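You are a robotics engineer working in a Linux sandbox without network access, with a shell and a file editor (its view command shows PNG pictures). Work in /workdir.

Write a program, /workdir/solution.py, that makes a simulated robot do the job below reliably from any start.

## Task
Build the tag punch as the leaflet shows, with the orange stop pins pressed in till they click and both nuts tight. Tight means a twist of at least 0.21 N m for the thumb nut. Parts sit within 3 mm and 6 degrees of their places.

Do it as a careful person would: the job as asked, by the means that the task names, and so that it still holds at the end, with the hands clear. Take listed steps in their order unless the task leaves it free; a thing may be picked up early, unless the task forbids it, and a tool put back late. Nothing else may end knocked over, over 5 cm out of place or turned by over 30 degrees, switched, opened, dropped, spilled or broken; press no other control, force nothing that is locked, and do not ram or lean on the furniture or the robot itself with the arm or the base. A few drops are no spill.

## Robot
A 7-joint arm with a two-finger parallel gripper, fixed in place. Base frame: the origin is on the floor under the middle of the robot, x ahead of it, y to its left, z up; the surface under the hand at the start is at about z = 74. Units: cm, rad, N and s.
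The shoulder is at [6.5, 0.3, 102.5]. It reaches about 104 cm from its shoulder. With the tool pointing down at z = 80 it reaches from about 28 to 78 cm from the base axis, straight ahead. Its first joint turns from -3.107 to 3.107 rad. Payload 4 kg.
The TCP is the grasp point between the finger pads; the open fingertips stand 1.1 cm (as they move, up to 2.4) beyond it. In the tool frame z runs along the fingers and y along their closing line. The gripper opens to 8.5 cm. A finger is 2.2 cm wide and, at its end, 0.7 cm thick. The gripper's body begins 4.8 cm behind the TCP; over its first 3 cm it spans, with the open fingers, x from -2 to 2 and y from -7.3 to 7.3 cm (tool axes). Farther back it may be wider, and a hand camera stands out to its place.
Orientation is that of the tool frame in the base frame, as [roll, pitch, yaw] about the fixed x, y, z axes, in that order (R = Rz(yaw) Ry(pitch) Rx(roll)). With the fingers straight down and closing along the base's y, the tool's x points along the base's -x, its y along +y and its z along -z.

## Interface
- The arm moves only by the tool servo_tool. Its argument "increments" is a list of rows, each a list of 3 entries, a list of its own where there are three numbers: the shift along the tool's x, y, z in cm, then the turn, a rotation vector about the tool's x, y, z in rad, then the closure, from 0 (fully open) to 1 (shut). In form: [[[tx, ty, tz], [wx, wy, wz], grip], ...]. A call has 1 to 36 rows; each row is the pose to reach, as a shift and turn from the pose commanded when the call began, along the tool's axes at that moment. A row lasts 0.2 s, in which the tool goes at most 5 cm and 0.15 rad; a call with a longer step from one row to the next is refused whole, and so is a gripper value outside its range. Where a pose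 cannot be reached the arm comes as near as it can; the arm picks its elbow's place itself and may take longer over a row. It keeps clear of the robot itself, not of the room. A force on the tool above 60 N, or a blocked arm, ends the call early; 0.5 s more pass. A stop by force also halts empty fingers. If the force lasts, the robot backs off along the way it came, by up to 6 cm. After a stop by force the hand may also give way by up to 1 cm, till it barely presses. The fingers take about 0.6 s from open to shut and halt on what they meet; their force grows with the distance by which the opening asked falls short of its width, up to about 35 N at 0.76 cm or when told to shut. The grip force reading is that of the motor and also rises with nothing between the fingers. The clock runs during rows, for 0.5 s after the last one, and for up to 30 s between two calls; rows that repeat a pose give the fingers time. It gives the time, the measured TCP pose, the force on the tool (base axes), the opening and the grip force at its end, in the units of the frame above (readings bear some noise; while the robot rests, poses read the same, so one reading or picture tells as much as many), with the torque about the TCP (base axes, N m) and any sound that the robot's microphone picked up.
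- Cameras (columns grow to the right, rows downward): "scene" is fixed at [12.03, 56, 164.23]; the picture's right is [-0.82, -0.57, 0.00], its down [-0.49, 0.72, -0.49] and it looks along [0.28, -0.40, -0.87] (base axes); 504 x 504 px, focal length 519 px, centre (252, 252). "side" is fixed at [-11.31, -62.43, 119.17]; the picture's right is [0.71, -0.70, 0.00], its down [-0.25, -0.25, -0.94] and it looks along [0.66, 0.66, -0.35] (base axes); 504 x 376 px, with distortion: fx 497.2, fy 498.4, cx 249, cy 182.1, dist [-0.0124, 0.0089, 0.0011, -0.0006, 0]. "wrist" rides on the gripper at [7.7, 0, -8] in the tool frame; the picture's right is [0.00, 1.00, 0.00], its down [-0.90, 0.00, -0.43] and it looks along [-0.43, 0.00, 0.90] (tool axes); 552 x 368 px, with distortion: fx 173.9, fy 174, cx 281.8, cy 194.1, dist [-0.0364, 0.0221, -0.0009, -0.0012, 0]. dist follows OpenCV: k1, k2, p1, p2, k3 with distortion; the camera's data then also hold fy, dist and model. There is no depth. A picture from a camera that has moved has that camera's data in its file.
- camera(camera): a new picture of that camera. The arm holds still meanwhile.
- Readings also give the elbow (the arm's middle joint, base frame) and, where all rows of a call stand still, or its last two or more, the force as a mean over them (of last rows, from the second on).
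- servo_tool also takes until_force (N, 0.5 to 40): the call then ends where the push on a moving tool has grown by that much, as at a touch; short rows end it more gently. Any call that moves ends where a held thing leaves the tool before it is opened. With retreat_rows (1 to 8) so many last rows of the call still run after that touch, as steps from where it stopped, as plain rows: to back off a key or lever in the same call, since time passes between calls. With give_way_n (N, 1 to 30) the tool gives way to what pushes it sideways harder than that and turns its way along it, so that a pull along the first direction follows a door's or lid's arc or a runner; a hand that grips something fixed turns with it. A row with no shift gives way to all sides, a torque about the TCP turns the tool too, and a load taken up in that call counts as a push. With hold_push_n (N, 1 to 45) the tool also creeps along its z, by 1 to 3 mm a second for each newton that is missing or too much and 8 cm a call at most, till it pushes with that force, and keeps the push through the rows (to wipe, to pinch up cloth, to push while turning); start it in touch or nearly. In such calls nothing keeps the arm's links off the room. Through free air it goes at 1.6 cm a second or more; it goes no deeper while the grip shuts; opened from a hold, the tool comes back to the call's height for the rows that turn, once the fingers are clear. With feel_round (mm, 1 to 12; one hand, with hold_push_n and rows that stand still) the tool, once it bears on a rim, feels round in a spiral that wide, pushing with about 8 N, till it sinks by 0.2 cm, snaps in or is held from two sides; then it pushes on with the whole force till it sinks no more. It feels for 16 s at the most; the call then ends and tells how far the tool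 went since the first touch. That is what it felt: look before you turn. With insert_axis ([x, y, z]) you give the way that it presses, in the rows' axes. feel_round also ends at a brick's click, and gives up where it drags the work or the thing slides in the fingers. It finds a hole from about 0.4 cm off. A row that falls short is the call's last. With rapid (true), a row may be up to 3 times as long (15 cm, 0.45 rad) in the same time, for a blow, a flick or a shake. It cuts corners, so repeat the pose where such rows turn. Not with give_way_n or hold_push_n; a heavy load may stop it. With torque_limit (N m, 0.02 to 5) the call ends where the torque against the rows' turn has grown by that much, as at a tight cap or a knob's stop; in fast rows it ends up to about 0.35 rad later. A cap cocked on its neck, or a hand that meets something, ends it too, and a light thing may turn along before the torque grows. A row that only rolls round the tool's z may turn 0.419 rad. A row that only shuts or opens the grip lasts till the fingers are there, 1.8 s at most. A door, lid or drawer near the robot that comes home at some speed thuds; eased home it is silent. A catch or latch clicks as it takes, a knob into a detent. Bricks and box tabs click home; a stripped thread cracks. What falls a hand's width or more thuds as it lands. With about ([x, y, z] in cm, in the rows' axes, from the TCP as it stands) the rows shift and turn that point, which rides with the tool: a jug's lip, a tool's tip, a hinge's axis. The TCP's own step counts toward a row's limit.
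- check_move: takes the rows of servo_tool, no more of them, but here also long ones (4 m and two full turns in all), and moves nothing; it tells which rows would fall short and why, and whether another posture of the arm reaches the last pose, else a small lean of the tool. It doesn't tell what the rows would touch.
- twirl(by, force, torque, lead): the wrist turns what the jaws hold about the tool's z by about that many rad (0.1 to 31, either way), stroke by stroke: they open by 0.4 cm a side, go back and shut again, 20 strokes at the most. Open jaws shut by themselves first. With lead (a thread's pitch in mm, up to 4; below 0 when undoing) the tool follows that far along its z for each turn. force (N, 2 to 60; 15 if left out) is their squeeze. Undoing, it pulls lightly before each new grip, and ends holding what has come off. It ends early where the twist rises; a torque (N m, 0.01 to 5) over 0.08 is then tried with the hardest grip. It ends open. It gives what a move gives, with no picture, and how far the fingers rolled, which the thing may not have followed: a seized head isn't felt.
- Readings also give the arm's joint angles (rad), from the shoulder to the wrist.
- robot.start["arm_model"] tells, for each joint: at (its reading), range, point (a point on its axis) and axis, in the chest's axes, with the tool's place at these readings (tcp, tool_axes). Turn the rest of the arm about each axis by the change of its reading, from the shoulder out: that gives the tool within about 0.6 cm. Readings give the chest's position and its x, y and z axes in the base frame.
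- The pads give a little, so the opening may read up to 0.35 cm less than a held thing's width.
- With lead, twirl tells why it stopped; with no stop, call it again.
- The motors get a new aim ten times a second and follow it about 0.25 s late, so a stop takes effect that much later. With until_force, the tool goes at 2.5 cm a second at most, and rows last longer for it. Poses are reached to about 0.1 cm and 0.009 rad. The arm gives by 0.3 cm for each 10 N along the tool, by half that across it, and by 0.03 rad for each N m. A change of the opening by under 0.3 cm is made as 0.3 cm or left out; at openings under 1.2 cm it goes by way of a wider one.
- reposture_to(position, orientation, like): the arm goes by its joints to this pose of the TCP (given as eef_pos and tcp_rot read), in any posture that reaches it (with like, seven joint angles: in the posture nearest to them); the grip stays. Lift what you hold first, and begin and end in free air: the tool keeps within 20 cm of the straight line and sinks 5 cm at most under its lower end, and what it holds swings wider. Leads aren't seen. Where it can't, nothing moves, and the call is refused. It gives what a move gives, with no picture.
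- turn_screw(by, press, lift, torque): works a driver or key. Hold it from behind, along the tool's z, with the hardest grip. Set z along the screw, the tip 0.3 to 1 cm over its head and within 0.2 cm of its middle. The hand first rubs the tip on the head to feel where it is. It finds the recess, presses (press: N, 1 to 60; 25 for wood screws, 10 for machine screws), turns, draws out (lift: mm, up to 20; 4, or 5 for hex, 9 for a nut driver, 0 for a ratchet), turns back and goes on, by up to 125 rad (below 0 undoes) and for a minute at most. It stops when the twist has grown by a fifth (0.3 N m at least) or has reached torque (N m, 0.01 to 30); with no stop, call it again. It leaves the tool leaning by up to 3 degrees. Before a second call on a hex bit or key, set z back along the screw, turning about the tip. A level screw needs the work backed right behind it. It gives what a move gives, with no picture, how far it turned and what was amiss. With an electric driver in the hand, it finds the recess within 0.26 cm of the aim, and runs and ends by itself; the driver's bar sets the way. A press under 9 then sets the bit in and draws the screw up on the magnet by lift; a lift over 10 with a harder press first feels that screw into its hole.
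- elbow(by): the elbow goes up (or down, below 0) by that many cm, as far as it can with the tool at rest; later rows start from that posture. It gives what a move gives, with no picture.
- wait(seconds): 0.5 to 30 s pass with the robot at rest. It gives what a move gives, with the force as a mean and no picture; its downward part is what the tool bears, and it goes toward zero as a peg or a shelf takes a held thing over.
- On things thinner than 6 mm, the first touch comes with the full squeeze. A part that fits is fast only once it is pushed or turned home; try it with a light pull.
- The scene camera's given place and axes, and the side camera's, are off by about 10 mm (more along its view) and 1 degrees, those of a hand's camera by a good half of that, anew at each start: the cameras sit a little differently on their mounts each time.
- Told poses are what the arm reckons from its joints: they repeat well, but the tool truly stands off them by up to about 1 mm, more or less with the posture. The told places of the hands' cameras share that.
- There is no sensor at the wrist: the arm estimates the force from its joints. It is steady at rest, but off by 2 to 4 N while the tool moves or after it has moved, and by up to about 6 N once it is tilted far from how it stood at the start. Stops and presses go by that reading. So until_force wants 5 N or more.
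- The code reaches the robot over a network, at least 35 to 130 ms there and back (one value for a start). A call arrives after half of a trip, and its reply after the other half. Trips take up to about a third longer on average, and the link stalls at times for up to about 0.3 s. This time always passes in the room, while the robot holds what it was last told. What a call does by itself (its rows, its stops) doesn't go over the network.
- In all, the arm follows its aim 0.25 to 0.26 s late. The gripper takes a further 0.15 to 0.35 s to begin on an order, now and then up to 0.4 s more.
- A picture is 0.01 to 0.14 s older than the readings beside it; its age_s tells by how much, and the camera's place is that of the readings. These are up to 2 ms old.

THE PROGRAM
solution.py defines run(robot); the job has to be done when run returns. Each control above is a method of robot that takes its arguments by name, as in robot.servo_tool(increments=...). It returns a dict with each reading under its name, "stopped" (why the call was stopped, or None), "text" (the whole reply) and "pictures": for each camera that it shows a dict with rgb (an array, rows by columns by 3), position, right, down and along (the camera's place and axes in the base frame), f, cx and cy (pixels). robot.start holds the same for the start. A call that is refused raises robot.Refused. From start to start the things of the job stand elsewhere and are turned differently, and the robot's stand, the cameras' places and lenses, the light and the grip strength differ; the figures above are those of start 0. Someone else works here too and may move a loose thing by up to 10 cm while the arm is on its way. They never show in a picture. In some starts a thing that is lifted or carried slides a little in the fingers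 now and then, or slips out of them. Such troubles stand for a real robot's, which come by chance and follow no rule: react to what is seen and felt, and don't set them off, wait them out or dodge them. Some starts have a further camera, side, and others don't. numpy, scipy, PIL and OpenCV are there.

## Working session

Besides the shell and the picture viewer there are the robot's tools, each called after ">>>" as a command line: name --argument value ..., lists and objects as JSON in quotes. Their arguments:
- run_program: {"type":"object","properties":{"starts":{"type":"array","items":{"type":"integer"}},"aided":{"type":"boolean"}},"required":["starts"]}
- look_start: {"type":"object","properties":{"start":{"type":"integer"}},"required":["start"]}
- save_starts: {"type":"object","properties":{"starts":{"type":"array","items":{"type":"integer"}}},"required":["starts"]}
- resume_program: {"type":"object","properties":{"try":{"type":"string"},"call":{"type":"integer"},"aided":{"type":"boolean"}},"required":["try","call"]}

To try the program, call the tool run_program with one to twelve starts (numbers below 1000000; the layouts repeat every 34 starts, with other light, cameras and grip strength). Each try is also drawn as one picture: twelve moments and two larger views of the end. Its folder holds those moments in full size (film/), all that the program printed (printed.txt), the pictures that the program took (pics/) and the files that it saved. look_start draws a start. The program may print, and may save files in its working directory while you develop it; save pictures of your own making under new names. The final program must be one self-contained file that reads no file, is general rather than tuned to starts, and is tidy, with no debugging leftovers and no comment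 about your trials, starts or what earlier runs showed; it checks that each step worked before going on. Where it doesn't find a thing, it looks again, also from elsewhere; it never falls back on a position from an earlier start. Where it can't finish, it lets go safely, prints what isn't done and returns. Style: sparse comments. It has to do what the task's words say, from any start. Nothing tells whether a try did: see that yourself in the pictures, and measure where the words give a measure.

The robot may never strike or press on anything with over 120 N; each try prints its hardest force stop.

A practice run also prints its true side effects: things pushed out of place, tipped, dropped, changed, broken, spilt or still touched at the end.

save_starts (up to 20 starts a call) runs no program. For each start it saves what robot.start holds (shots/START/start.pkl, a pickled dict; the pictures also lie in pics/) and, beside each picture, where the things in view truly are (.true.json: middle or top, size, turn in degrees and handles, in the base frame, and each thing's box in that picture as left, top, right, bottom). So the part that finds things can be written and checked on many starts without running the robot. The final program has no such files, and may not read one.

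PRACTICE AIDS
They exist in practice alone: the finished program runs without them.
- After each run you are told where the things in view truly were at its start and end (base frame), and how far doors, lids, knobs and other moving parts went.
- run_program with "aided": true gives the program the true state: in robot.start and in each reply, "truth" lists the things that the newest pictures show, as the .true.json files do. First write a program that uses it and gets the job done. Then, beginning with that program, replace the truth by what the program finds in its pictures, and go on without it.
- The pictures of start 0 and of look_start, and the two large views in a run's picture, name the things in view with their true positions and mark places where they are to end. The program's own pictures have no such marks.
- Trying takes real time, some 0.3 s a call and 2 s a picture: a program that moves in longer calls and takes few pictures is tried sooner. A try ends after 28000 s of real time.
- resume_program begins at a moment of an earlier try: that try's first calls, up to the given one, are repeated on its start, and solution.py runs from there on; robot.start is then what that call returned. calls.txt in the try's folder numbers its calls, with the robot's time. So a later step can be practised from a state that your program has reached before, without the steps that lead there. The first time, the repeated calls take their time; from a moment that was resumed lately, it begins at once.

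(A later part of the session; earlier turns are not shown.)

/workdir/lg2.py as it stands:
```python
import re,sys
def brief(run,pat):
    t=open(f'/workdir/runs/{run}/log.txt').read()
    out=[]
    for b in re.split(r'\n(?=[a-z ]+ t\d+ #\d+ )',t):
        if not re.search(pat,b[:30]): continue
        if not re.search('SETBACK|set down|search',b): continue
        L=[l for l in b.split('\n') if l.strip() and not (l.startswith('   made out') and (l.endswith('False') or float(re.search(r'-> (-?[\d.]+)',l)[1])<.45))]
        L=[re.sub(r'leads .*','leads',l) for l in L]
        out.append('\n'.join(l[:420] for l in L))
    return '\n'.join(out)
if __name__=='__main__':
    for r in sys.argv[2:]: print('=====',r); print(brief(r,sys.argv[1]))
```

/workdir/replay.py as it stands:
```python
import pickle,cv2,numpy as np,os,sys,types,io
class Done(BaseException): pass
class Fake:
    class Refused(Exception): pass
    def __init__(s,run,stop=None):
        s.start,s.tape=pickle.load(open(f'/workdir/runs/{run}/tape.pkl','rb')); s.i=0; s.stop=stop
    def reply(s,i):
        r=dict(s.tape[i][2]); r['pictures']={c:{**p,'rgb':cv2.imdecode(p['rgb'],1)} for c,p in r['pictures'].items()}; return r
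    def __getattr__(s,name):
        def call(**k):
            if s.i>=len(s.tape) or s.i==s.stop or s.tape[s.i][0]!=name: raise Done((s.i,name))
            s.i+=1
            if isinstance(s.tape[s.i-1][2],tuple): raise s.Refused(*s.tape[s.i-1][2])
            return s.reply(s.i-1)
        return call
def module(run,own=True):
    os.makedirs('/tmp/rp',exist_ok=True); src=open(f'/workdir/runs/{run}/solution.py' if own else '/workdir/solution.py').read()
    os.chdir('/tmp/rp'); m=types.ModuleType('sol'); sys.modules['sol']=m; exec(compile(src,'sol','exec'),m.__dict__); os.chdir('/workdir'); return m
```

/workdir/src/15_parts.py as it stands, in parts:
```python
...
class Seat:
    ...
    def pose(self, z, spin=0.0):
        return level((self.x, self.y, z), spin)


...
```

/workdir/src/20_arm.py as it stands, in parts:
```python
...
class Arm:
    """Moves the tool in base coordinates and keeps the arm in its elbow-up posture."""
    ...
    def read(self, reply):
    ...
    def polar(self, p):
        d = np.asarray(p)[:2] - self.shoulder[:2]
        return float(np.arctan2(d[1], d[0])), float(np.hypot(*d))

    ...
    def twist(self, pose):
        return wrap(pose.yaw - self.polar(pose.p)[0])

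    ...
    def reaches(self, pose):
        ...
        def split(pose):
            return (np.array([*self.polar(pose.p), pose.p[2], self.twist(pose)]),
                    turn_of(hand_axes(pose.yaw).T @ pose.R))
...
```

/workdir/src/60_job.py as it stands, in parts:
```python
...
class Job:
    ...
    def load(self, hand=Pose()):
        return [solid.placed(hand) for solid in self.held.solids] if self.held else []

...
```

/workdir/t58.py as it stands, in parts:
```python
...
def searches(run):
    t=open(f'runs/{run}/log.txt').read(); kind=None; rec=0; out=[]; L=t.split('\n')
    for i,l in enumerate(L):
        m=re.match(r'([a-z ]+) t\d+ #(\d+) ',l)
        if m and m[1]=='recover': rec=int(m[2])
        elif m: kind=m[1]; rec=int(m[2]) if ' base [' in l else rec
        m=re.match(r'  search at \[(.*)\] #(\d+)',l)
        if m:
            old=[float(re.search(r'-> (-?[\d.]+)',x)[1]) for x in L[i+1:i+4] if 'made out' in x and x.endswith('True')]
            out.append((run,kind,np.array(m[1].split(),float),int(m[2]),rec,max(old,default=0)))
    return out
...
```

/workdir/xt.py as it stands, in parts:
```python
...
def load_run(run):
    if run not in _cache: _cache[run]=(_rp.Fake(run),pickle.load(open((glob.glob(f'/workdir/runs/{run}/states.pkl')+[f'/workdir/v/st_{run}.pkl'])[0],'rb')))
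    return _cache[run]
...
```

>>> run_program --starts '[61,62,63,64,65,66,68,69,70,71,72,73]'

```text
start 61: the simulator could not run this start; take another

start 62: the program ran to its end; ended at 1144 s after 681 calls; force stops 0; side effects: none; picture: runs/031_start62/film.png
truly, at the start (base frame, cm): punch base middle [39.7, 32.3, 80.1], turned -138.0 degrees; die plate middle [16.7, 50.9, 75.6], turned 36.0 degrees; stripper plate middle [61.5, 14.8, 75.6], turned 37.0 degrees; punch plate middle [12.1, 57.2, 75.6], turned 36.0 degrees; head plate middle [59.2, -0.2, 75.4], turned 66.0 degrees; die button middle [36.4, 16.1, 74.9], turned 99.0 degrees; hole punch middle [58.2, 39.2, 76.4], turned -133.0 degrees; die button middle [29.7, 45.1, 74.9], turned 111.0 degrees; hole punch middle [47.7, 28.2, 76.4], turned 88.0 degrees; die button middle [29.7, 14.3, 74.9], turned -10.0 degrees; hole punch middle [49.0, 48.4, 76.4], turned 128.0 degrees; spacer collar middle [28.9, 22.2, 74.4], turned 70.0 degrees; rubber spring middle [35.4, 64.9, 75.2], turned -56.0 degrees; washer middle [35.0, 52.9, 75.3], turned -49.0 degrees; spacer collar middle [30.3, 58.9, 74.4], turned -63.0 degrees; rubber spring middle [20.5, 36.8, 75.2], turned -136.0 degrees
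truly, at the end (base frame, cm): punch base middle [39.7, 32.3, 80.1], turned -138.0 degrees; die plate middle [39.3, 32.7, 76.6], turned 42.0 degrees; stripper plate middle [39.3, 32.8, 78.2], turned 42.0 degrees; punch plate middle [39.3, 32.8, 81.4], turned 42.0 degrees; head plate middle [39.3, 32.7, 83.4], turned 43.0 degrees; die button middle [39.3, 32.7, 76.1], turned 172.0 degrees; hole punch middle [39.3, 32.8, 80.4], turned -47.0 degrees; die button middle [42.4, 35.5, 76.1], turned 110.0 degrees; hole punch middle [42.4, 35.6, 80.4], turned 145.0 degrees; die button middle [36.2, 29.9, 76.1], turned 22.0 degrees; hole punch middle [36.2, 30.0, 80.4], turned 20.0 degrees; spacer collar middle [45.1, 38.0, 77.4], turned 169.0 degrees; rubber spring middle [33.6, 27.5, 79.8], turned 2.0 degrees; washer middle [33.6, 27.5, 84.2], turned 24.0 degrees; spacer collar middle [33.5, 27.5, 77.4], turned -14.0 degrees; rubber spring middle [45.0, 38.0, 79.8], turned -94.0 degrees
3 setbacks; The tag punch is built.

start 63: the program ran to its end; ended at 1073 s after 670 calls; force stops 0; side effects: none; picture: runs/031_start63/film.png
truly, at the start (base frame, cm): punch base middle [47.4, 3.3, 80.1], turned -88.0 degrees; die plate middle [49.6, 34.4, 75.6], turned 2.0 degrees; stripper plate middle [44.0, -27.5, 75.6], turned 0.0 degrees; punch plate middle [49.4, 42.2, 75.6], turned 2.0 degrees; head plate middle [50.0, -45.8, 74.6], turned -3.0 degrees; die button middle [45.4, -12.1, 74.9], turned 129.0 degrees; hole punch middle [56.2, -7.6, 76.4], turned -141.0 degrees; die button middle [28.9, -0.4, 74.9], turned -133.0 degrees; hole punch middle [28.1, -18.8, 76.4], turned -128.0 degrees; die button middle [28.5, -4.4, 74.9], turned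 -112.0 degrees; hole punch middle [51.6, -12.7, 76.4], turned -5.0 degrees; spacer collar middle [33.9, 20.1, 74.4], turned -25.0 degrees; rubber spring middle [40.1, 17.4, 75.2], turned -144.0 degrees; washer middle [55.6, 26.1, 75.3], turned -120.0 degrees; spacer collar middle [57.3, -11.6, 74.4], turned -10.0 degrees; rubber spring middle [46.1, 18.5, 75.2], turned 106.0 degrees
truly, at the end (base frame, cm): punch base middle [47.4, 3.3, 80.1], turned -88.0 degrees; die plate middle [46.8, 3.3, 76.6], turned 92.0 degrees; stripper plate middle [46.8, 3.3, 78.2], turned 92.0 degrees; punch plate middle [46.8, 3.3, 81.4], turned 92.0 degrees; head plate middle [46.8, 3.3, 83.4], turned 92.0 degrees; die button middle [46.6, 7.5, 76.1], turned 112.0 degrees; hole punch middle [46.7, 7.4, 80.4], turned -73.0 degrees; die button middle [46.8, 3.3, 76.1], turned -121.0 degrees; hole punch middle [47.0, -0.9, 80.4], turned -124.0 degrees; die button middle [47.0, -0.8, 76.1], turned -33.0 degrees; hole punch middle [46.9, 3.3, 80.4], turned 13.0 degrees; spacer collar middle [47.2, -4.5, 77.4], turned -48.0 degrees; rubber spring middle [47.2, -4.5, 79.8], turned -170.0 degrees; washer middle [47.2, -4.5, 84.2], turned -44.0 degrees; spacer collar middle [46.5, 11.1, 77.4], turned 16.0 degrees; rubber spring middle [46.5, 11.1, 79.8], turned 64.0 degrees
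4 setbacks; The tag punch is built.

start 64: the simulator could not run this start; take another

start 65: the program ran to its end; ended at 3441 s after 1707 calls; force stops 0; side effects: none; picture: runs/031_start65/film.png
truly, at the start (base frame, cm): punch base middle [34.0, 36.8, 80.1], turned 129.0 degrees; die plate middle [5.4, 60.8, 75.6], turned 48.0 degrees; stripper plate middle [49.0, 20.9, 75.6], turned 44.0 degrees; punch plate middle [-0.3, 66.1, 75.6], turned 48.0 degrees; head plate middle [58.5, 7.1, 74.6], turned 88.0 degrees; die button middle [18.3, 50.3, 74.9], turned 122.0 degrees; hole punch middle [49.0, 38.5, 76.4], turned 28.0 degrees; die button middle [36.1, 15.1, 74.9], turned -164.0 degrees; hole punch middle [41.4, 49.6, 76.4], turned -20.0 degrees; die button middle [16.6, 29.6, 74.9], turned 84.0 degrees; hole punch middle [23.1, 51.6, 76.4], turned -165.0 degrees; spacer collar middle [15.9, 73.4, 74.4], turned -158.0 degrees; rubber spring middle [11.9, 42.9, 75.2], turned 73.0 degrees; washer middle [20.3, 63.5, 75.3], turned -49.0 degrees; spacer collar middle [16.7, 56.6, 74.4], turned -167.0 degrees; rubber spring middle [16.1, 35.9, 75.2], turned 16.0 degrees
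truly, at the end (base frame, cm): punch base middle [34.0, 36.8, 80.1], turned 129.0 degrees; die plate middle [34.5, 37.2, 76.6], turned 129.0 degrees; stripper plate middle [34.5, 37.2, 78.2], turned 129.0 degrees; punch plate middle [34.5, 37.2, 81.4], turned 129.0 degrees; head plate middle [34.5, 37.2, 83.4], turned 129.0 degrees; die button middle [34.5, 37.2, 76.1], turned 127.0 degrees; hole punch middle [31.9, 40.4, 80.4], turned 179.0 degrees; die button middle [31.9, 40.4, 76.1], turned 141.0 degrees; hole punch middle [37.2, 34.0, 80.4], turned 7.0 degrees; die button middle [37.1, 34.0, 76.1], turned 125.0 degrees; hole punch middle [34.5, 37.2, 80.4], turned 156.0 degrees; spacer collar middle [29.6, 43.2, 77.4], turned 171.0 degrees; rubber spring middle [29.6, 43.3, 79.8], turned 36.0 degrees; washer middle [39.4, 31.2, 84.2], turned -54.0 degrees; spacer collar middle [39.5, 31.2, 77.4], turned 146.0 degrees; rubber spring middle [39.4, 31.2, 79.8], turned -19.0 degrees
17 setbacks; Not done: washer, thumb nut, thumb nut, tightening the nuts

start 66: the simulator could not run this start; take another

start 68: the simulator could not run this start; take another

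start 69: the simulator could not run this start; take another

start 70: the program ran to its end; ended at 1901 s after 1032 calls; force stops 0; side effects: none; picture: runs/031_start70/film.png
truly, at the start (base frame, cm): punch base middle [26.0, 36.5, 80.1], turned -44.0 degrees; die plate middle [17.4, 50.6, 75.6], turned 47.0 degrees; stripper plate middle [54.1, 15.2, 75.6], turned 45.0 degrees; punch plate middle [11.7, 56.0, 75.6], turned 47.0 degrees; head plate middle [51.6, 4.7, 75.5], turned -133.0 degrees; die button middle [50.5, 34.6, 74.9], turned 153.0 degrees; hole punch middle [64.5, 23.5, 76.4], turned 173.0 degrees; die button middle [23.6, 26.2, 74.9], turned -140.0 degrees; hole punch middle [33.9, 13.5, 76.4], turned -86.0 degrees; die button middle [41.6, 5.1, 74.9], turned -92.0 degrees; hole punch middle [36.3, 47.9, 76.4], turned 123.0 degrees; spacer collar middle [27.7, 72.4, 74.4], turned -170.0 degrees; rubber spring middle [12.5, 36.6, 75.2], turned 125.0 degrees; washer middle [28.7, 58.2, 75.3], turned -46.0 degrees; spacer collar middle [39.0, 21.5, 74.4], turned -129.0 degrees; rubber spring middle [17.5, 30.7, 75.2], turned 159.0 degrees
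truly, at the end (base frame, cm): punch base middle [26.0, 36.5, 80.1], turned -44.0 degrees; die plate middle [25.6, 36.1, 76.6], turned 136.0 degrees; stripper plate middle [25.6, 36.1, 78.2], turned 136.0 degrees; punch plate middle [25.6, 36.1, 81.4], turned 136.0 degrees; head plate middle [25.6, 36.1, 83.4], turned -44.0 degrees; hole punch middle [28.6, 33.2, 80.4], turned 158.0 degrees; die button middle [22.6, 39.0, 76.1], turned 132.0 degrees; hole punch middle [25.7, 36.1, 80.4], turned -71.0 degrees; die button middle [28.6, 33.2, 76.1], turned -6.0 degrees; hole punch middle [22.6, 39.1, 80.4], turned 153.0 degrees; spacer collar middle [31.2, 30.7, 77.4], turned 155.0 degrees; rubber spring middle [31.2, 30.7, 79.8], turned 94.0 degrees; washer middle [31.2, 30.7, 84.2], turned -120.0 degrees; spacer collar middle [20.0, 41.6, 77.4], turned -63.0 degrees; rubber spring middle [20.0, 41.6, 79.8], turned 145.0 degrees; washer middle [20.1, 41.6, 84.2], turned -45.0 degrees
7 setbacks; The tag punch is built.

start 71: the program ran to its end; ended at 2284 s after 1253 calls; force stops 0; side effects: none; picture: runs/031_start71/film.png
truly, at the start (base frame, cm): punch base middle [44.9, 43.2, 80.1], turned 123.0 degrees; die plate middle [24.2, 58.3, 75.6], turned 56.0 degrees; stripper plate middle [59.3, 21.4, 75.6], turned 39.0 degrees; punch plate middle [17.8, 62.6, 75.6], turned 56.0 degrees; head plate middle [64.0, 8.6, 75.4], turned 15.0 degrees; die button middle [24.6, 38.0, 74.9], turned -133.0 degrees; hole punch middle [34.6, 37.2, 76.4], turned -57.0 degrees; die button middle [20.7, 41.9, 74.9], turned -149.0 degrees; hole punch middle [40.9, 32.8, 76.4], turned 119.0 degrees; die button middle [51.5, 56.0, 74.9], turned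 -163.0 degrees; hole punch middle [42.5, 23.4, 76.4], turned -116.0 degrees; spacer collar middle [47.4, 59.8, 74.4], turned 76.0 degrees; rubber spring middle [27.3, 49.3, 75.2], turned -141.0 degrees; washer middle [33.1, 71.5, 75.3], turned -45.0 degrees; spacer collar middle [32.3, 34.3, 74.4], turned 39.0 degrees; rubber spring middle [31.7, 80.1, 75.2], turned 127.0 degrees
truly, at the end (base frame, cm): punch base middle [44.9, 43.2, 80.1], turned 123.0 degrees; die plate middle [45.4, 43.5, 76.6], turned 123.0 degrees; stripper plate middle [45.4, 43.5, 78.2], turned 123.0 degrees; punch plate middle [45.4, 43.6, 81.4], turned 123.0 degrees; head plate middle [45.4, 43.6, 83.4], turned 123.0 degrees; die button middle [45.4, 43.6, 76.1], turned -129.0 degrees; hole punch middle [43.2, 47.1, 80.4], turned 21.0 degrees; die button middle [43.1, 47.0, 76.1], turned 94.0 degrees; hole punch middle [47.7, 40.1, 80.4], turned 165.0 degrees; die button middle [47.7, 40.1, 76.1], turned 121.0 degrees; hole punch middle [45.5, 43.6, 80.4], turned -113.0 degrees; spacer collar middle [41.2, 50.1, 77.4], turned 48.0 degrees; rubber spring middle [49.7, 37.0, 79.8], turned -162.0 degrees; washer middle [41.2, 50.1, 84.2], turned -84.0 degrees; spacer collar middle [49.7, 37.0, 77.4], turned 23.0 degrees; rubber spring middle [41.2, 50.1, 79.8], turned 24.0 degrees
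10 setbacks; The tag punch is built.

start 72: the program ran to its end; ended at 1571 s after 896 calls; force stops 0; side effects: none; picture: runs/031_start72/film.png
truly, at the start (base frame, cm): punch base middle [42.4, 43.0, 80.1], turned 76.0 degrees; die plate middle [18.6, 57.1, 75.6], turned 50.0 degrees; stripper plate middle [60.1, 11.9, 75.6], turned 51.0 degrees; punch plate middle [12.6, 62.1, 75.6], turned 50.0 degrees; head plate middle [66.9, 0.1, 75.2], turned 74.0 degrees; die button middle [25.9, 39.7, 74.9], turned 134.0 degrees; hole punch middle [80.7, 25.4, 76.4], turned 77.0 degrees; die button middle [46.9, 26.3, 74.9], turned -43.0 degrees; hole punch middle [27.6, 33.8, 76.4], turned 124.0 degrees; die button middle [31.0, 30.5, 74.9], turned 36.0 degrees; hole punch middle [63.7, 28.6, 76.4], turned 149.0 degrees; spacer collar middle [28.1, 25.5, 74.4], turned 159.0 degrees; rubber spring middle [37.3, 73.5, 75.2], turned -75.0 degrees; washer middle [35.2, 63.9, 75.3], turned -68.0 degrees; spacer collar middle [21.7, 34.4, 74.4], turned 83.0 degrees; rubber spring middle [27.8, 67.7, 75.2], turned 34.0 degrees
truly, at the end (base frame, cm): punch base middle [39.5, 41.4, 80.1], turned 76.0 degrees; die plate middle [40.1, 41.3, 76.6], turned 76.0 degrees; stripper plate middle [40.1, 41.3, 78.2], turned 76.0 degrees; punch plate middle [40.1, 41.3, 81.4], turned 76.0 degrees; head plate middle [66.9, 0.1, 75.2], turned 74.0 degrees; die button middle [39.1, 37.3, 76.1], turned 138.0 degrees; hole punch middle [35.4, 25.7, 74.5], turned 88.0 degrees; die button middle [41.0, 45.3, 76.1], turned -164.0 degrees; hole punch middle [39.1, 37.2, 80.4], turned 81.0 degrees; die button middle [40.1, 41.3, 76.1], turned -39.0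 degrees; hole punch middle [40.1, 41.2, 80.4], turned 107.0 degrees; spacer collar middle [41.9, 48.9, 77.4], turned 94.0 degrees; rubber spring middle [42.0, 48.9, 79.8], turned -149.0 degrees; washer middle [35.2, 63.9, 75.3], turned -68.0 degrees; spacer collar middle [38.2, 33.7, 77.4], turned 33.0 degrees; rubber spring middle [38.2, 33.7, 79.8], turned -55.0 degrees
15 setbacks; Not done: hole punch, head plate, washer, washer, thumb nut,

start 73: the program ran to its end; ended at 3360 s after 1745 calls; force stops 0; side effects: none; picture: runs/031_start73/film.png
truly, at the start (base frame, cm): punch base middle [20.3, 46.2, 80.1], turned -40.0 degrees; die plate middle [5.2, 61.5, 75.6], turned 33.0 degrees; stripper plate middle [50.0, 20.1, 75.6], turned 49.0 degrees; punch plate middle [1.0, 68.1, 75.6], turned 33.0 degrees; head plate middle [52.9, 7.3, 75.7], turned -109.0 degrees; die button middle [28.3, 24.1, 74.9], turned 86.0 degrees; hole punch middle [58.8, 36.9, 76.4], turned 85.0 degrees; die button middle [33.0, 48.6, 74.9], turned -144.0 degrees; hole punch middle [63.1, 33.1, 76.4], turned 23.0 degrees; die button middle [9.0, 54.5, 74.9], turned 108.0 degrees; hole punch middle [42.7, 54.2, 76.4], turned 147.0 degrees; spacer collar middle [4.1, 39.7, 74.4], turned -155.0 degrees; rubber spring middle [1.8, 45.0, 75.2], turned -108.0 degrees; washer middle [26.9, 75.1, 75.3], turned -56.0 degrees; spacer collar middle [32.4, 60.2, 74.4], turned 149.0 degrees; rubber spring middle [8.2, 44.3, 75.2], turned 137.0 degrees
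truly, at the end (base frame, cm): punch base middle [20.3, 46.2, 80.1], turned -40.0 degrees; die plate middle [19.9, 45.8, 76.6], turned 139.0 degrees; stripper plate middle [19.9, 45.8, 78.2], turned 140.0 degrees; punch plate middle [19.9, 45.8, 81.4], turned 139.0 degrees; head plate middle [20.0, 45.7, 83.4], turned -40.0 degrees; die button middle [23.1, 43.1, 76.1], turned 163.0 degrees; hole punch middle [16.8, 48.6, 80.4], turned 165.0 degrees; die button middle [16.8, 48.5, 76.1], turned 130.0 degrees; hole punch middle [20.0, 45.8, 80.4], turned 29.0 degrees; die button middle [20.0, 45.8, 76.1], turned 95.0 degrees; hole punch middle [23.2, 43.1, 80.4], turned -108.0 degrees; spacer collar middle [14.0, 50.9, 77.4], turned 162.0 degrees; rubber spring middle [25.9, 40.7, 79.8], turned -147.0 degrees; washer middle [25.9, 40.7, 84.2], turned -44.0 degrees; spacer collar middle [25.9, 40.7, 77.4], turned 138.0 degrees; rubber spring middle [14.0, 50.9, 79.8], turned 94.0 degrees
14 setbacks; The tag punch is built.
```

```bash
cd /workdir; ls runs | tail -22; for s in 61 64 68; do ls -la runs/031_start$s | head; done; tail -c 600 runs/031_start61/log.txt; ls runs/026_start34
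```

```text
026_start38
026_start39
026_start40
026_start43
026_start47
026_start50
026_start52
026_start53
026_start57
026_start59
031_start61
031_start62
031_start63
031_start64
031_start65
031_start66
031_start68
031_start69
031_start70
031_start71
031_start72
031_start73
total 172
drwxr-xr-x   4 agent agent  4096 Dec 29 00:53 .
drwxr-xr-x 106 agent agent  4096 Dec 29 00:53 ..
drwxr-xr-x   2 agent agent 36864 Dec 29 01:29 .link
-rw-r--r--   1 agent agent 14153 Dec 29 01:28 log.txt
drwxr-xr-x   2 agent agent 16384 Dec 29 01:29 pics
-rw-r--r--   1 agent agent     0 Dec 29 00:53 printed.txt
-rw-r--r--   1 agent agent 94199 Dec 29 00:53 solution.py
total 144
drwxr-xr-x   4 agent agent  4096 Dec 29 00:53 .
drwxr-xr-x 106 agent agent  4096 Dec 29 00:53 ..
drwxr-xr-x   2 agent agent 20480 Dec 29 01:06 .link
-rw-r--r--   1 agent agent  8764 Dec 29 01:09 log.txt
drwxr-xr-x   2 agent agent 12288 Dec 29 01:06 pics
-rw-r--r--   1 agent agent     0 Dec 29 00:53 printed.txt
-rw-r--r--   1 agent agent 94199 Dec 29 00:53 solution.py
total 176
drwxr-xr-x   4 agent agent  4096 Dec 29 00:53 .
drwxr-xr-x 106 agent agent  4096 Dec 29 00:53 ..
drwxr-xr-x   2 agent agent 36864 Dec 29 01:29 .link
-rw-r--r--   1 agent agent 13292 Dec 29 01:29 log.txt
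drwxr-xr-x   2 agent agent 20480 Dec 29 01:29 pics
-rw-r--r--   1 agent agent     0 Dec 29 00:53 printed.txt
-rw-r--r--   1 agent agent 94199 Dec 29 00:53 solution.py
 0.   0.01]
  spin 1.57 twist -0.3 hold[0.87 [-0.03  0.01 -0.  ] [ 0.003 -0.01   0.   ] | 0.89 [0.   0.01 0.03] -0.04] base[0.99 [-0.02 -0.  ] 0.001] (-0.4 0.4 -3.4 F-0)->10.35 F[-0. -0.  1.] seen[0.78 0.63 [-0.02  0.01 -0.05]] 
washer t956 #589 at [31.3 63.5 75.1] lean 0.0/0.0 along 0.0 gap 0.70 twist -0.1 [1.00 [ 0.07 -0.05 -0.  ]] [1.00 [ 0.02 -0.01  0.  ]] [0.97 [ 0.01 -0.02  0.  ]] open 2.4 held [-0.04  0.    0.03]
INJECT 24   spin 1.57 twist -0.0 {#600 heard: thud left: injected} 
  SETBACK #601 the washer slipped out of the fingers ['mean force: [1.19, 1.75, -0.58]']

recover t978 #601 log.txt
pics
printed.txt
solution.py
```

```bash
cd /workdir && for s in 62 63 65 70 71 72 73; do echo == $s; grep -o "SETBACK #[0-9]* [^[]*\|INJECT\|END.*\|Traceback" runs/031_start$s/log.txt | sed 's/SETBACK //; s/slipped out of the fingers/SLIP/' | tr '\n' ';' ; echo; done
```

```text
== 62
INJECT;#370 the hole punch SLIP ;INJECT;#449 the hole punch SLIP ;#501 the arm stopped on its way ;END real 2756 s, calls 681;
== 63
INJECT;#333 the hole punch SLIP ;INJECT;#518 the arm stopped short of its aim ;#519 the washer SLIP ;INJECT;#563 the washer SLIP ;END real 2744 s, calls 670;
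== 65
#81 the die button is not where it was seen ;INJECT;#156 the stop pin SLIP ;#223 the stop pin SLIP ;INJECT;#669 the hole punch SLIP ;INJECT;#768 the hole punch SLIP ;#842 the hole punch is not where it was seen ;INJECT;#973 the washer SLIP ;#1042 no washer lies where the fingers can take it ;#1081 no washer lies where the fingers can take it ;#1177 no washer lies where the fingers can take it ;#1265 the fingers met something on the way to the washer ;#1320 no washer lies where the fingers can take it ;#1360 no washer lies where the fingers can take it ;#1417 no washer lies where the fingers can take it ;#1512 no washer lies where the fingers can take it ;#1610 no washer lies where the fingers can take it ;#1706 no washer lies where the fingers can take it ;END real 6073 s, calls 1707;
== 70
#60 the die button is not where it was seen ;#142 the die button SLIP ;#224 the die button SLIP ;INJECT;#328 the stop pin SLIP ;#431 the fingers did not get the stop pin ;INJECT;#752 the hole punch SLIP ;INJECT;#927 the washer SLIP ;END real 3597 s, calls 1032;
== 71
INJECT;#130 the arm stopped short of its aim ;#132 the stop pin SLIP ;INJECT;#227 the stop pin SLIP ;INJECT;#473 the rubber spring SLIP ;INJECT;#626 the hole punch SLIP ;INJECT;#717 the hole punch SLIP ;#806 the fingers did not get the hole punch ;INJECT;#884 the hole punch SLIP ;#974 the arm stopped on its way ;INJECT;#1149 the washer SLIP ;END real 4104 s, calls 1253;
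== 72
#77 the die button is not seen in its seat ;#169 the stop pin SLIP ;#395 the stripper plate SLIP ;#458 the stripper plate SLIP ;INJECT;#572 the hole punch SLIP ;#687 the hole punch SLIP ;#748 the arm stopped on its way ;#750 the arm stopped on its way ;#752 the arm stopped on its way ;#754 the arm stopped on its way ;#756 the arm stopped on its way ;#758 the arm stopped on its way ;#760 the arm stopped on its way ;#762 the arm stopped on its way ;#764 the arm stopped on its way ;END real 3155 s, calls 896;
== 73
INJECT;#123 the stop pin SLIP ;#215 the fingers did not get the stop pin ;#264 the fingers did not get the stop pin ;#316 the fingers did not get the stop pin ;#440 the stop pin is not where it was seen ;#689 no stop pin lies where the fingers can take it ;#770 the arm stopped on its way ;INJECT;#972 the rubber spring SLIP ;INJECT;#1095 the hole punch SLIP ;INJECT;#1192 the hole punch SLIP ;#1370 the hole punch is not where it was seen ;INJECT;#1421 the hole punch SLIP ;#1488 the hole punch is not where it was seen ;INJECT;#1639 the washer SLIP ;END real 5503 s, calls 1745;
```

```bash
cd /workdir && free -m; cat /sys/fs/cgroup/memory.max /sys/fs/cgroup/memory.events 2>/dev/null; for r in 031_start61 031_start64 031_start66 031_start68 031_start69 026_start34 026_start35 026_start53; do echo "== $r $(stat -c %y runs/$r/log.txt | cut -c12-19) pics $(ls runs/$r/pics | wc -l) $(ls -t runs/$r/pics | head -1) $(stat -c %y runs/$r/pics| cut -c12-19)"; tail -c 250 runs/$r/log.txt | tail -n 2; echo; done; df -h /workdir | tail -1; du -sh runs
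```

```text
               total        used        free      shared  buff/cache   available
Mem:            3984         374        3195          13         665        3610
Swap:              0           0           0
== 031_start61 01:28:47 pics 348 000_scene.json 01:29:21

recover t978 #601 
== 031_start64 01:09:59 pics 198 000_scene.json 01:06:14
-0.   -0.02]] [1.00 [-0.01 -0.01 -0.02]] open 4.0 held [0.06 0.   0.06]
  spin 3.14 twist 1.3 hold[0.92 [-0.01  0.03  0.  ] [0.    0.002 0.002] | 0.93 [-0.01  0.02  0.  ] 0.00] base[0.79 [0.02 0.03] -0.000] (-0.2 -0.1 -3.4 F-8)->10.19 F[-1. -1. -7.] 
== 031_start66 01:06:22 pics 192 000_scene.json 01:05:57
] open 2.55 held [ 0.01  0.   -0.02]
  spin 1.57 twist -0.6 hold[0.75 [-0.06  0.07 -0.  ] [ 0.017  0.005 -0.   ] | 0.77 [-0.05  0.05  0.  ] 0.00] base[0.93 [0.01 0.01] 0.001] (0.5 -0.1 -3.1 F2)->10.17 F[0. 1. 3.] (0.1 -0.1 -3.2 F3)->4.71 F[0. 1. 2.] 
== 031_start68 01:29:27 pics 446 000_scene.json 01:29:22
base[0.83 [-0.   -0.01] -0.001] mount [-0.583 -0.605  0.813] [-0.003  0.005  0.   ]
seen[0.61 0.00 [-0.02  0.01 -1.58]] 
== 031_start69 01:36:04 pics 410 000_scene.json 01:29:23
base[0.83 [-0.02 -0.01] 0.000] mount [ 0.776 -0.292  0.441] [-0.003  0.001  0.006]
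seen[0.13 0.02 [0.   0.02 0.05]] seen[0.11 0.00 [-0.    0.   -0.19]] 
== 026_start34 23:33:28 pics 424 000_scene.json 23:31:18
seen[0.42 0.97 [-0.   -0.01 -0.57]] leaflet 0.85 [64.3 19.6 74.7] -1.63
   pin block 1.00/0.69;   washer stand 0.73/0.51 0.42/0.29;   die plate 1.00/0.84 0.40/0.48;   stripper plate 1.00/0.78 0.83/0.26;
== 026_start35 23:47:04 pics 384 000_scene.json 23:31:44
seen[0.68 0.00 [-0.01 -0.03 -1.53]] leaflet 0.84 [42.5 58.2 74.6] -0.62
   pin block 0.94/0.72 0.30/0.27;   washer stand 0.71/0.47 0.35/0.52;   stripper plate 0.91/0.81;   punch plate 0.83/0.74 0.25/0.45;
== 026_start53 23:35:06 pics 278 000_scene.json 23:33:28
  spin 4.71 twist 1.3 hold[0.84 [-0.   -0.02  0.  ] [-0.009  0.007  0.   ] | 0.88 [-0.01 -0.03 -0.01] 0.01] base[0.92 [ 0.14 -0.01] -0.003] (-0.2 -0.7 -3.4 F1)->11.06 F[ 3.  1. -0.] seen[0.93 0.57 [-0.07 -0.01 -0.03]] 
thumb nut t786 #539 
/dev/vda        252G   11G   71G  14% /
8.8G	runs
```

```bash
cd /workdir && python3 lg2.py 'washer' 031_start65 | grep -v "search at" | cut -c1-260 | head -30; python3 lg2.py 'hole punch|recover t1[45]' 031_start72 | grep -v "search at\|pin block\|^leaflet\|^base\[\|^seen" | cut -c1-330 | head -40
```

```text
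===== 031_start65
washer t1731 #959 unwind [0.325, 0.771, -0.991, 1.689, 0.737, 1.066, 0.712]
at [24.2 59.  75.1] lean 0.0/0.0 along 0.0 gap 0.70 twist -0.5 [0.94 [ 0.01 -0.06 -0.  ]] [0.95 [ 0.01 -0.01 -0.  ]] [0.88 [-0.01 -0.    0.  ]] open 2.39 held [-0.03  0.    0.04]
INJECT 25   spin 4.71 twist -0.1 {#972 heard: thud left: injected} 
  SETBACK #973 the washer slipped out of the fingers ['mean force: [2.54, -1.88, 2.39]']
washer t1818 #1004 leads
   made out 0.86 [20.2 63.4 75.2] -> 0.98 [20.25 63.48 75.36] [-0. -0.  1.] True
   made out 0.60 [34.  26.8 74.2] -> 0.99 [34.16 26.88 74.2 ] [-0.  0.  1.] True
at [20.3 63.5 75.2] lean 0.0/0.0 along 0.0 gap 0.70 twist -0.6 [1.00 [-0.02 -0.01 -0.  ]] [0.99 [ 0.01  0.01 -0.  ]] [0.92 [ 0.01  0.   -0.  ]] open 2.39 held [0.04 0.   0.03]
  spin 4.71 twist -0.1 hold[0.91 [-0.03  0.03 -0.  ] [ 0.001 -0.01   0.   ] | 0.91 [0.   0.03 0.04] -0.03] base[0.97 [ 0.01 -0.03] -0.001] (0.1 -0.3 -3.7 F2)->10.45 F[ 3. -2.  3.] seen[0.84 0.13 [ 0.02 -0.    0.08]] 
washer t1896 #1042 
  SETBACK #1042 no washer lies where the fingers can take it []
washer t1961 #1072 leads
   made out 0.61 [33.9 26.8 74.2] -> 0.99 [34.15 26.86 74.2 ] [ 0. -0.  1.] True
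  SETBACK #1081 no washer lies where the fingers can take it []
washer t2051 #1112 leads
   made out 0.60 [34.  26.8 74.2] -> 0.98 [34.16 26.89 74.2 ] [-0.  0.  1.] True
   made out 0.36 [42.1 30.2 79.2] -> 0.51 [42.19 30.63 78.48] [ 0.59 -0.71  0.39] True
   made out 0.46 [39.3 31.2 85.7] -> 0.45 [39.6  31.08 85.39] [-0.39 -0.92  0.02] True
   made out 0.46 [31.4 33.2 78.2] -> 0.47 [31.52 33.52 77.28] [-0.73 -0.59  0.34] True
   made out 0.43 [25.5 42.  77.7] -> 0.48 [25.43 41.96 77.3 ] [-0.57  0.7   0.42] True
  SETBACK #1177 no washer lies where the fingers can take it []
washer t2264 #1208 leads
   made out 0.60 [34.  26.7 74.2] -> 0.99 [34.16 26.88 74.2 ] [-0. -0.  1.] True
   made out 0.49 [39.2 31.1 85.7] -> 0.55 [39.38 31.16 84.67] [-0.02 -0.82  0.57] True
   made out 0.48 [42.5 30.8 76.2] -> 0.57 [42.61 31.   76.67] [-0.01  0.49  0.87] True
   made out 0.49 [39.2 31.1 85.7] -> 0.55 [39.38 31.16 84.67] [-0.02 -0.82  0.57] True
   made out 0.48 [42.5 30.8 76.2] -> 0.57 [42.61 31.   76.67] [-0.01  0.49  0.87] True
   made out 0.40 [42.4 31.7 78.2] -> 0.49 [42.37 31.79 78.33] [-0.69  0.72  0.07] True
   made out 0.44 [39.2 31.2 85.7] -> 0.45 [39.37 31.14 85.33] [ 0.47 -0.13  0.88] True
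===== 031_start72
hole punch t990 #561 at [27.5 33.8 74. ] lean 0.0/0.0 along 0.0 gap 0.70 twist 0.0 [0.90 [-0.   -0.02 -0.  ]] [0.84 [-0.02  0.   -0.  ]] [0.78 [-0.01 -0.02  0.  ]] open 1.27 held [-0.06  0.    0.06]
INJECT 5 {#571 stops so far: 1 left: injected} 
  SETBACK #572 the hole punch slipped out of the fingers ['mean force: [-1.18, 1.67, 1.61]', 'stops so far: 1']
hole punch t1064 #602 leads
   made out 0.89 [27.6 33.6 78.3] -> 0.87 [27.61 33.68 78.33] [ 0. -0.  1.] True
   made out 0.86 [63.7 28.4 78.3] -> 0.91 [63.69 28.61 78.32] [-0.  0.  1.] True
   made out 0.92 [80.7 25.2 78.3] -> 0.73 [80.75 25.35 78.33] [-0. -0.  1.] True
at [27.6 33.7 74. ] lean 0.0/0.0 along 0.0 gap 0.70 twist 0.0 [0.81 [-0.01  0.02 -0.  ]] [0.74 [-0.02 -0.01 -0.  ]] [0.70 [-0.03 -0.06 -0.  ]] open 1.27 held [-0.03  0.    0.05]
  spin 5.50 twist -0.3 hold[0.80 [-0.04 -0.05  0.  ] [-0.012  0.017  0.   ] | 0.82 [-0.07 -0.04 -0.04] 0.02] base[0.84 [-0.01 -0.01] 0.000] (-0.3 -0.1 -2.9 F2)->4.90 F[-1.  1.  2.] (-0.4 -0.4 -2.8 F3)->4.14 F[-1.  0.  3.] seen[0.96 0.00 [ 0.01  0.   -0.04]] 
hole punch t1258 #675 at [80.8 25.3 74. ] lean 0.3/0.3 along 0.5 gap 0.70 twist -0.1 [0.93 [-0.05 -0.02 -0.  ]] [0.80 [-0.    0.01 -0.  ]] [0.76 [-0.02 -0.05  0.  ]] open 1.27 held [-0.01  0.   -0.  ]
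  spin 5.50 twist -0.4 {#686 heard: thud stops so far: 1 stopped in row 12: the held thing left the tool; the commanded pose is now the measured one} 
  SETBACK #687 the hole punch slipped out of the fingers ['mean force: [-1.37, -0.27, 2.57]', 'stops so far: 1']
hole punch t1338 #718 leads
unwind [0.433, 1.302, -0.908, 0.452, 0.86, 1.552, 2.019]
at [59.8 41.8 74.2] lean 0.1/1.4 along 0.5 gap 0.70 twist -1.2 [0.42 [ 0.   -0.01 -0.  ]] [0.41 [-0.    0.01 -0.  ]] [0.39 [ 0.04  0.01 -0.  ]] open 1.27 held [-0.    0.    0.03]
  set down at [36.9 22.1 74. ] tilt 0.0 twist -0.7 {#748 out of reach, approached as far as the arm can: row 20 (row 20: the arm would meet the robot's body; short by 2.0 cm and 0.105 rad) stops so far: 1} 
  SETBACK #748 the arm stopped on its way ["out of reach, approached as far as the arm can: row 20 (row 20: the arm would meet the robot's body; short by 2.0 cm and 0.105 rad)", 'stops so far: 1']
recover t1409 #748 
  set down at [24.1 34.9 74. ] tilt 0.0 twist -0.7 {#750 out of reach, approached as far as the arm can: row 4 (row 4: the arm would meet the robot's body; short by 2.1 cm and 0.052 rad) stops so far: 1} 
  SETBACK #750 the arm stopped on its way ["out of reach, approached as far as the arm can: row 4 (row 4: the arm would meet the robot's body; short by 2.1 cm and 0.052 rad)", 'stops so far: 1']
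recover t1412 #750 
  set down at [24.1 34.9 74. ] tilt 0.0 twist 0.7 {#752 out of reach, approached as far as the arm can: row 3 (row 3: joint 7 at its end (1 is at the shoulder); short by 1.0 cm and 0.122 rad) stops so far: 1} 
  SETBACK #752 the arm stopped on its way ['out of reach, approached as far as the arm can: row 3 (row 3: joint 7 at its end (1 is at the shoulder); short by 1.0 cm and 0.122 rad)', 'stops so far: 1']
recover t1416 #752 
  set down at [27.3 41.3 74. ] tilt 0.0 twist -0.7 {#754 out of reach, approached as far as the arm can: row 3 (row 3: the arm would meet the robot's body; short by 2.9 cm and 0.087 rad) stops so far: 1} 
  SETBACK #754 the arm stopped on its way ["out of reach, approached as far as the arm can: row 3 (row 3: the arm would meet the robot's body; short by 2.9 cm and 0.087 rad)", 'stops so far: 1']
recover t1419 #754 
  set down at [33.7 25.3 74. ] tilt 0.0 twist 0.7 {#756 out of reach, approached as far as the arm can: row 3 (row 3: joint 7 at its end (1 is at the shoulder); short by 0.3 cm and 0.122 rad) stops so far: 1} 
  SETBACK #756 the arm stopped on its way ['out of reach, approached as far as the arm can: row 3 (row 3: joint 7 at its end (1 is at the shoulder); short by 0.3 cm and 0.122 rad)', 'stops so far: 1']
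recover t1421 #756 
  set down at [33.7 25.3 74. ] tilt 0.0 twist -0.7 {#758 out of reach, approached as far as the arm can: row 3 (row 3: the arm would meet the robot's body; short by 1.9 cm and 0.07 rad) stops so far: 1} 
  SETBACK #758 the arm stopped on its way ["out of reach, approached as far as the arm can: row 3 (row 3: the arm would meet the robot's body; short by 1.9 cm and 0.07 rad)", 'stops so far: 1']
recover t1424 #758 
  set down at [40.1 22.1 74. ] tilt 0.0 twist -0.7 {#760 out of reach, approached as far as the arm can: row 3 (row 3: the arm would meet the robot's body; short by 1.8 cm and 0.087 rad) stops so far: 1} 
  SETBACK #760 the arm stopped on its way ["out of reach, approached as far as the arm can: row 3 (row 3: the arm would meet the robot's body; short by 1.8 cm and 0.087 rad)", 'stops so far: 1']
recover t1427 #760 
  set down at [27.3 38.1 74. ] tilt 0.0 twist -0.7 {#762 out of reach, approached as far as the arm can: row 3 (row 3: the arm would meet the robot's body; short by 3.4 cm and 0.105 rad) stops so far: 1} 
  SETBACK #762 the arm stopped on its way ["out of reach, approached as far as the arm can: row 3 (row 3: the arm would meet the robot's body; short by 3.4 cm and 0.105 rad)", 'stops so far: 1']
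recover t1429 #762 
```

```bash
cd /workdir && cat > t60.py <<'E'
from xt import *
import re
for run in sys.argv[1:]:
    t=open(f'runs/{run}/log.txt').read(); f,st=load_run(run); arm=Arm(f)
    for m in list(re.finditer(r'\{#(\d+) out of reach[^(]*\((.*?)\)[ }]',t))[:3]:
        n=int(m[1]); before=t[max(0,m.start()-260):m.start()].split('\n')[-2:]
        print(run,n,m[2][:90]); print('     ',re.sub(r'\[[\d.]+ \[.*?\]\] ','',' | '.join(before))[-200:])
        for k in (n-2,n-1):
            arm.read(f.reply(k)); w=arm.pose.p-30.95*arm.pose.R[:,2]
            print('      polar',np.round(arm.polar(arm.pose.p),2),'z %.0f tilt %.2f twist %.2f wrist r %.0f z %.0f'%(arm.pose.p[2],arm.pose.tilt,arm.twist(arm.pose),arm.polar(w)[1],w[2]),np.round(arm.joints,2),arm.reaches(arm.pose))
E
python3 t60.py 031_start{62,65,70,71,72,73} 026_start{43,47,38,39,52,57}; grep -n "stops so far" runs/031_start72/log.txt | head -2 | cut -c1-700; python3 - <<'E'
import pickle
s=pickle.load(open('/workdir/shots/0/start.pkl','rb')); print(s['arm_model']['range'])
E
```

```text
031_start62 501 row 25: joint 6, 7 at its end (1 is at the shoulder); short by 2.2 cm and 0.0 rad
       |   set down at [23.4 42.4 74. ] tilt 0.0 twist -0.7 
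      polar [ 0.82 63.74] z 81 tilt 0.22 twist -0.99 wrist r 67 z 111 [ 0.82  1.11  0.25  0.8  -0.4   1.4  -0.77] True
      polar [ 1.21 44.28] z 89 tilt 1.26 twist -0.73 wrist r 30 z 99 [ 1.31  1.14 -0.9   2.33  1.79  2.05 -3.07] True
031_start71 808 row 7: joint 6 at its end (1 is at the shoulder); short by 2.3 cm and 0.017 rad
       | recover t1447 #806 
      polar [ 0.66 59.88] z 90 tilt 0.35 twist -0.15 wrist r 70 z 119 [ 0.62  1.18 -0.09  0.37  0.03  1.94 -0.15] True
      polar [ 0.66 55.9 ] z 101 tilt 0.33 twist -0.15 wrist r 66 z 131 [ 0.65  0.97  0.06  0.46 -0.09  2.05 -0.12] True
031_start71 886 row 8: joint 6 at its end (1 is at the shoulder); short by 2.5 cm and 0.017 rad
       | recover t1615 #884 
      polar [ 1.14 58.93] z 91 tilt 0.26 twist -1.33 wrist r 67 z 120 [ 1.2   1.02  0.2   0.68 -0.14  1.71 -1.26] True
      polar [ 1.14 56.06] z 106 tilt 0.25 twist -1.33 wrist r 64 z 136 [ 1.17  0.9   0.14  0.44 -0.1   2.05 -1.29] True
031_start71 974 row 23: joint 6, 7 at its end (1 is at the shoulder); short by 0.2 cm and 0.052 rad
       |   set down at [35.8 30.7 74. ] tilt 0.0 twist -0.7 
      polar [ 0.8  43.27] z 81 tilt 0.22 twist -0.01 wrist r 50 z 111 [ 0.79  0.74 -0.01  1.65  0.    0.98 -0.01] True
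      polar [ 0.83 41.53] z 93 tilt 1.21 twist -0.69 wrist r 27 z 104 [ 0.9   1.04 -1.03  2.41  1.66  2.04 -3.06] True
031_start72 748 row 20: the arm would meet the robot's body; short by 2.0 cm and 0.105 rad
       |   set down at [36.9 22.1 74. ] tilt 0.0 twist -0.7 
      polar [ 0.59 69.78] z 81 tilt 0.06 twist -1.19 wrist r 71 z 112 [ 0.61  1.22  0.18  0.53 -0.22  1.43 -1.1 ] True
      polar [ 0.65 41.06] z 92 tilt 1.23 twist -0.81 wrist r 29 z 103 [ 1.9   0.8   0.66  2.4   1.53  0.77 -3.07] True
031_start72 750 row 4: the arm would meet the robot's body; short by 2.1 cm and 0.052 rad
      recover t1409 #748  |   set down at [24.1 34.9 74. ] tilt 0.0 twist -0.7 
      polar [ 0.65 41.07] z 93 tilt 1.22 twist -0.81 wrist r 29 z 103 [ 1.9   0.78  0.66  2.39  1.52  0.78 -3.05] True
      polar [ 0.68 40.86] z 93 tilt 1.24 twist -0.79 wrist r 29 z 103 [ 1.94  0.79  0.64  2.4   1.52  0.8  -3.06] True
031_start72 752 row 3: joint 7 at its end (1 is at the shoulder); short by 1.0 cm and 0.122 rad
      recover t1412 #750  |   set down at [24.1 34.9 74. ] tilt 0.0 twist 0.7 
      polar [ 0.68 40.86] z 93 tilt 1.23 twist -0.79 wrist r 29 z 103 [ 1.94  0.79  0.64  2.4   1.52  0.8  -3.05] True
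      polar [ 0.68 40.87] z 93 tilt 1.23 twist -0.78 wrist r 29 z 103 [ 1.94  0.79  0.64  2.4   1.52  0.8  -3.05] True
031_start73 770 row 25: joint 7 at its end (1 is at the shoulder); short by 0.4 cm and 0.052 rad
       |   set down at [32.8 29.7 74. ] tilt 0.0 twist -0.7 
      polar [ 0.9  38.53] z 81 tilt 0.47 twist 0.17 wrist r 52 z 108 [ 0.81  0.84 -0.22  1.56  0.21  1.24 -0.05] True
      polar [ 0.87 38.84] z 90 tilt 1.05 twist -0.71 wrist r 25 z 105 [ 0.87  1.07 -1.18  2.46  1.6   2.   -3.06] True
031_start73 1420 row 19: joint 7 at its end (1 is at the shoulder); short by 1.5 cm and 0.122 rad
      INJECT 23  |   set down at [29.6 29.7 74. ] tilt 0.0 twist -0.7 
      polar [ 1.43 42.83] z 81 tilt 0.06 twist -0.78 wrist r 44 z 112 [ 1.34  0.64 -0.08  1.84  0.02  0.7  -0.77] True
      polar [ 1.04 38.25] z 92 tilt 1.10 twist -0.75 wrist r 26 z 106 [ 1.69  0.61 -0.2   2.47  1.56  1.22 -3.06] True
026_start43 283 row 7: joint 6 at its end (1 is at the shoulder); short by 0.6 cm and 0.0 rad
       | recover t472 #281 
      polar [ 0.58 43.19] z 91 tilt 0.86 twist 0.78 wrist r 62 z 111 [ 0.81  0.98 -0.07  1.11  0.43  1.84  0.42] True
      polar [ 0.58 43.14] z 105 tilt 0.86 twist 0.78 wrist r 62 z 125 [1.13 0.9  0.74 0.94 0.1  2.05 0.95] False
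026_start43 284 row 10: the arm would meet the robot's body; short by 3.2 cm and 0.07 rad
       | recover t472 #281 {#283 out of reach, approached as far as the arm can: row 7 (row 7: joint 6 at its end (1 is at the shoulder); short by 0.6 cm and 0.0 rad)} 
      polar [ 0.58 43.14] z 105 tilt 0.86 twist 0.78 wrist r 62 z 125 [1.13 0.9  0.74 0.94 0.1  2.05 0.95] False
      polar [ 1.29 42.29] z 107 tilt 0.21 twist 0.19 wrist r 49 z 138 [ 1.72  0.47  0.68  1.27 -0.2   1.69  0.41] True
026_start47 639 row 24: joint 6, 7 at its end (1 is at the shoulder); short by 2.3 cm and 0.0 rad
       |   set down at [13.2 50.7 74. ] tilt 0.0 twist -0.7 
      polar [ 1.11 42.87] z 80 tilt 0.05 twist -0.36 wrist r 44 z 111 [ 1.17  0.64  0.1   1.84 -0.12  0.71 -0.24] True
      polar [ 1.46 49.82] z 85 tilt 1.41 twist -0.72 wrist r 34 z 90 [ 1.62  1.28 -0.64  2.14  1.98  2.05 -3.06] True
026_start47 641 row 4: the arm would meet the robot's body; short by 0.2 cm and 0.07 rad
      recover t1045 #639  |   set down at [13.2 47.5 74. ] tilt 0.0 twist 0.7 
      polar [ 1.46 49.86] z 93 tilt 1.41 twist -0.72 wrist r 34 z 98 [ 1.7   1.   -0.55  2.2   1.86  1.84 -3.  ] True
      polar [ 1.45 49.46] z 93 tilt 1.41 twist -0.52 wrist r 28 z 98 [ 1.61  1.02 -0.58  2.39  2.08  1.92 -3.05] False
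79:{#455 stops so far: 1 stopped in row 7: the arm was blocked; the commanded pose is now the measured one}   spin 0.00 twist 0.5 {#457 stops so far: 1 stopped in row 8: the held thing left the tool; the commanded pose is now the measured one} 
80:  SETBACK #458 the stripper plate slipped out of the fingers ['mean force: [-0.14, -0.13, 1.81]', 'stops so far: 1']
[[-3.05433, 3.05433], [-2.19911, 2.19911], [-3.05433, 3.05433], [0.03491, 2.53073], [-3.05433, 3.05433], [-2.04204, 2.04204], [-3.05433, 3.05433]]
```

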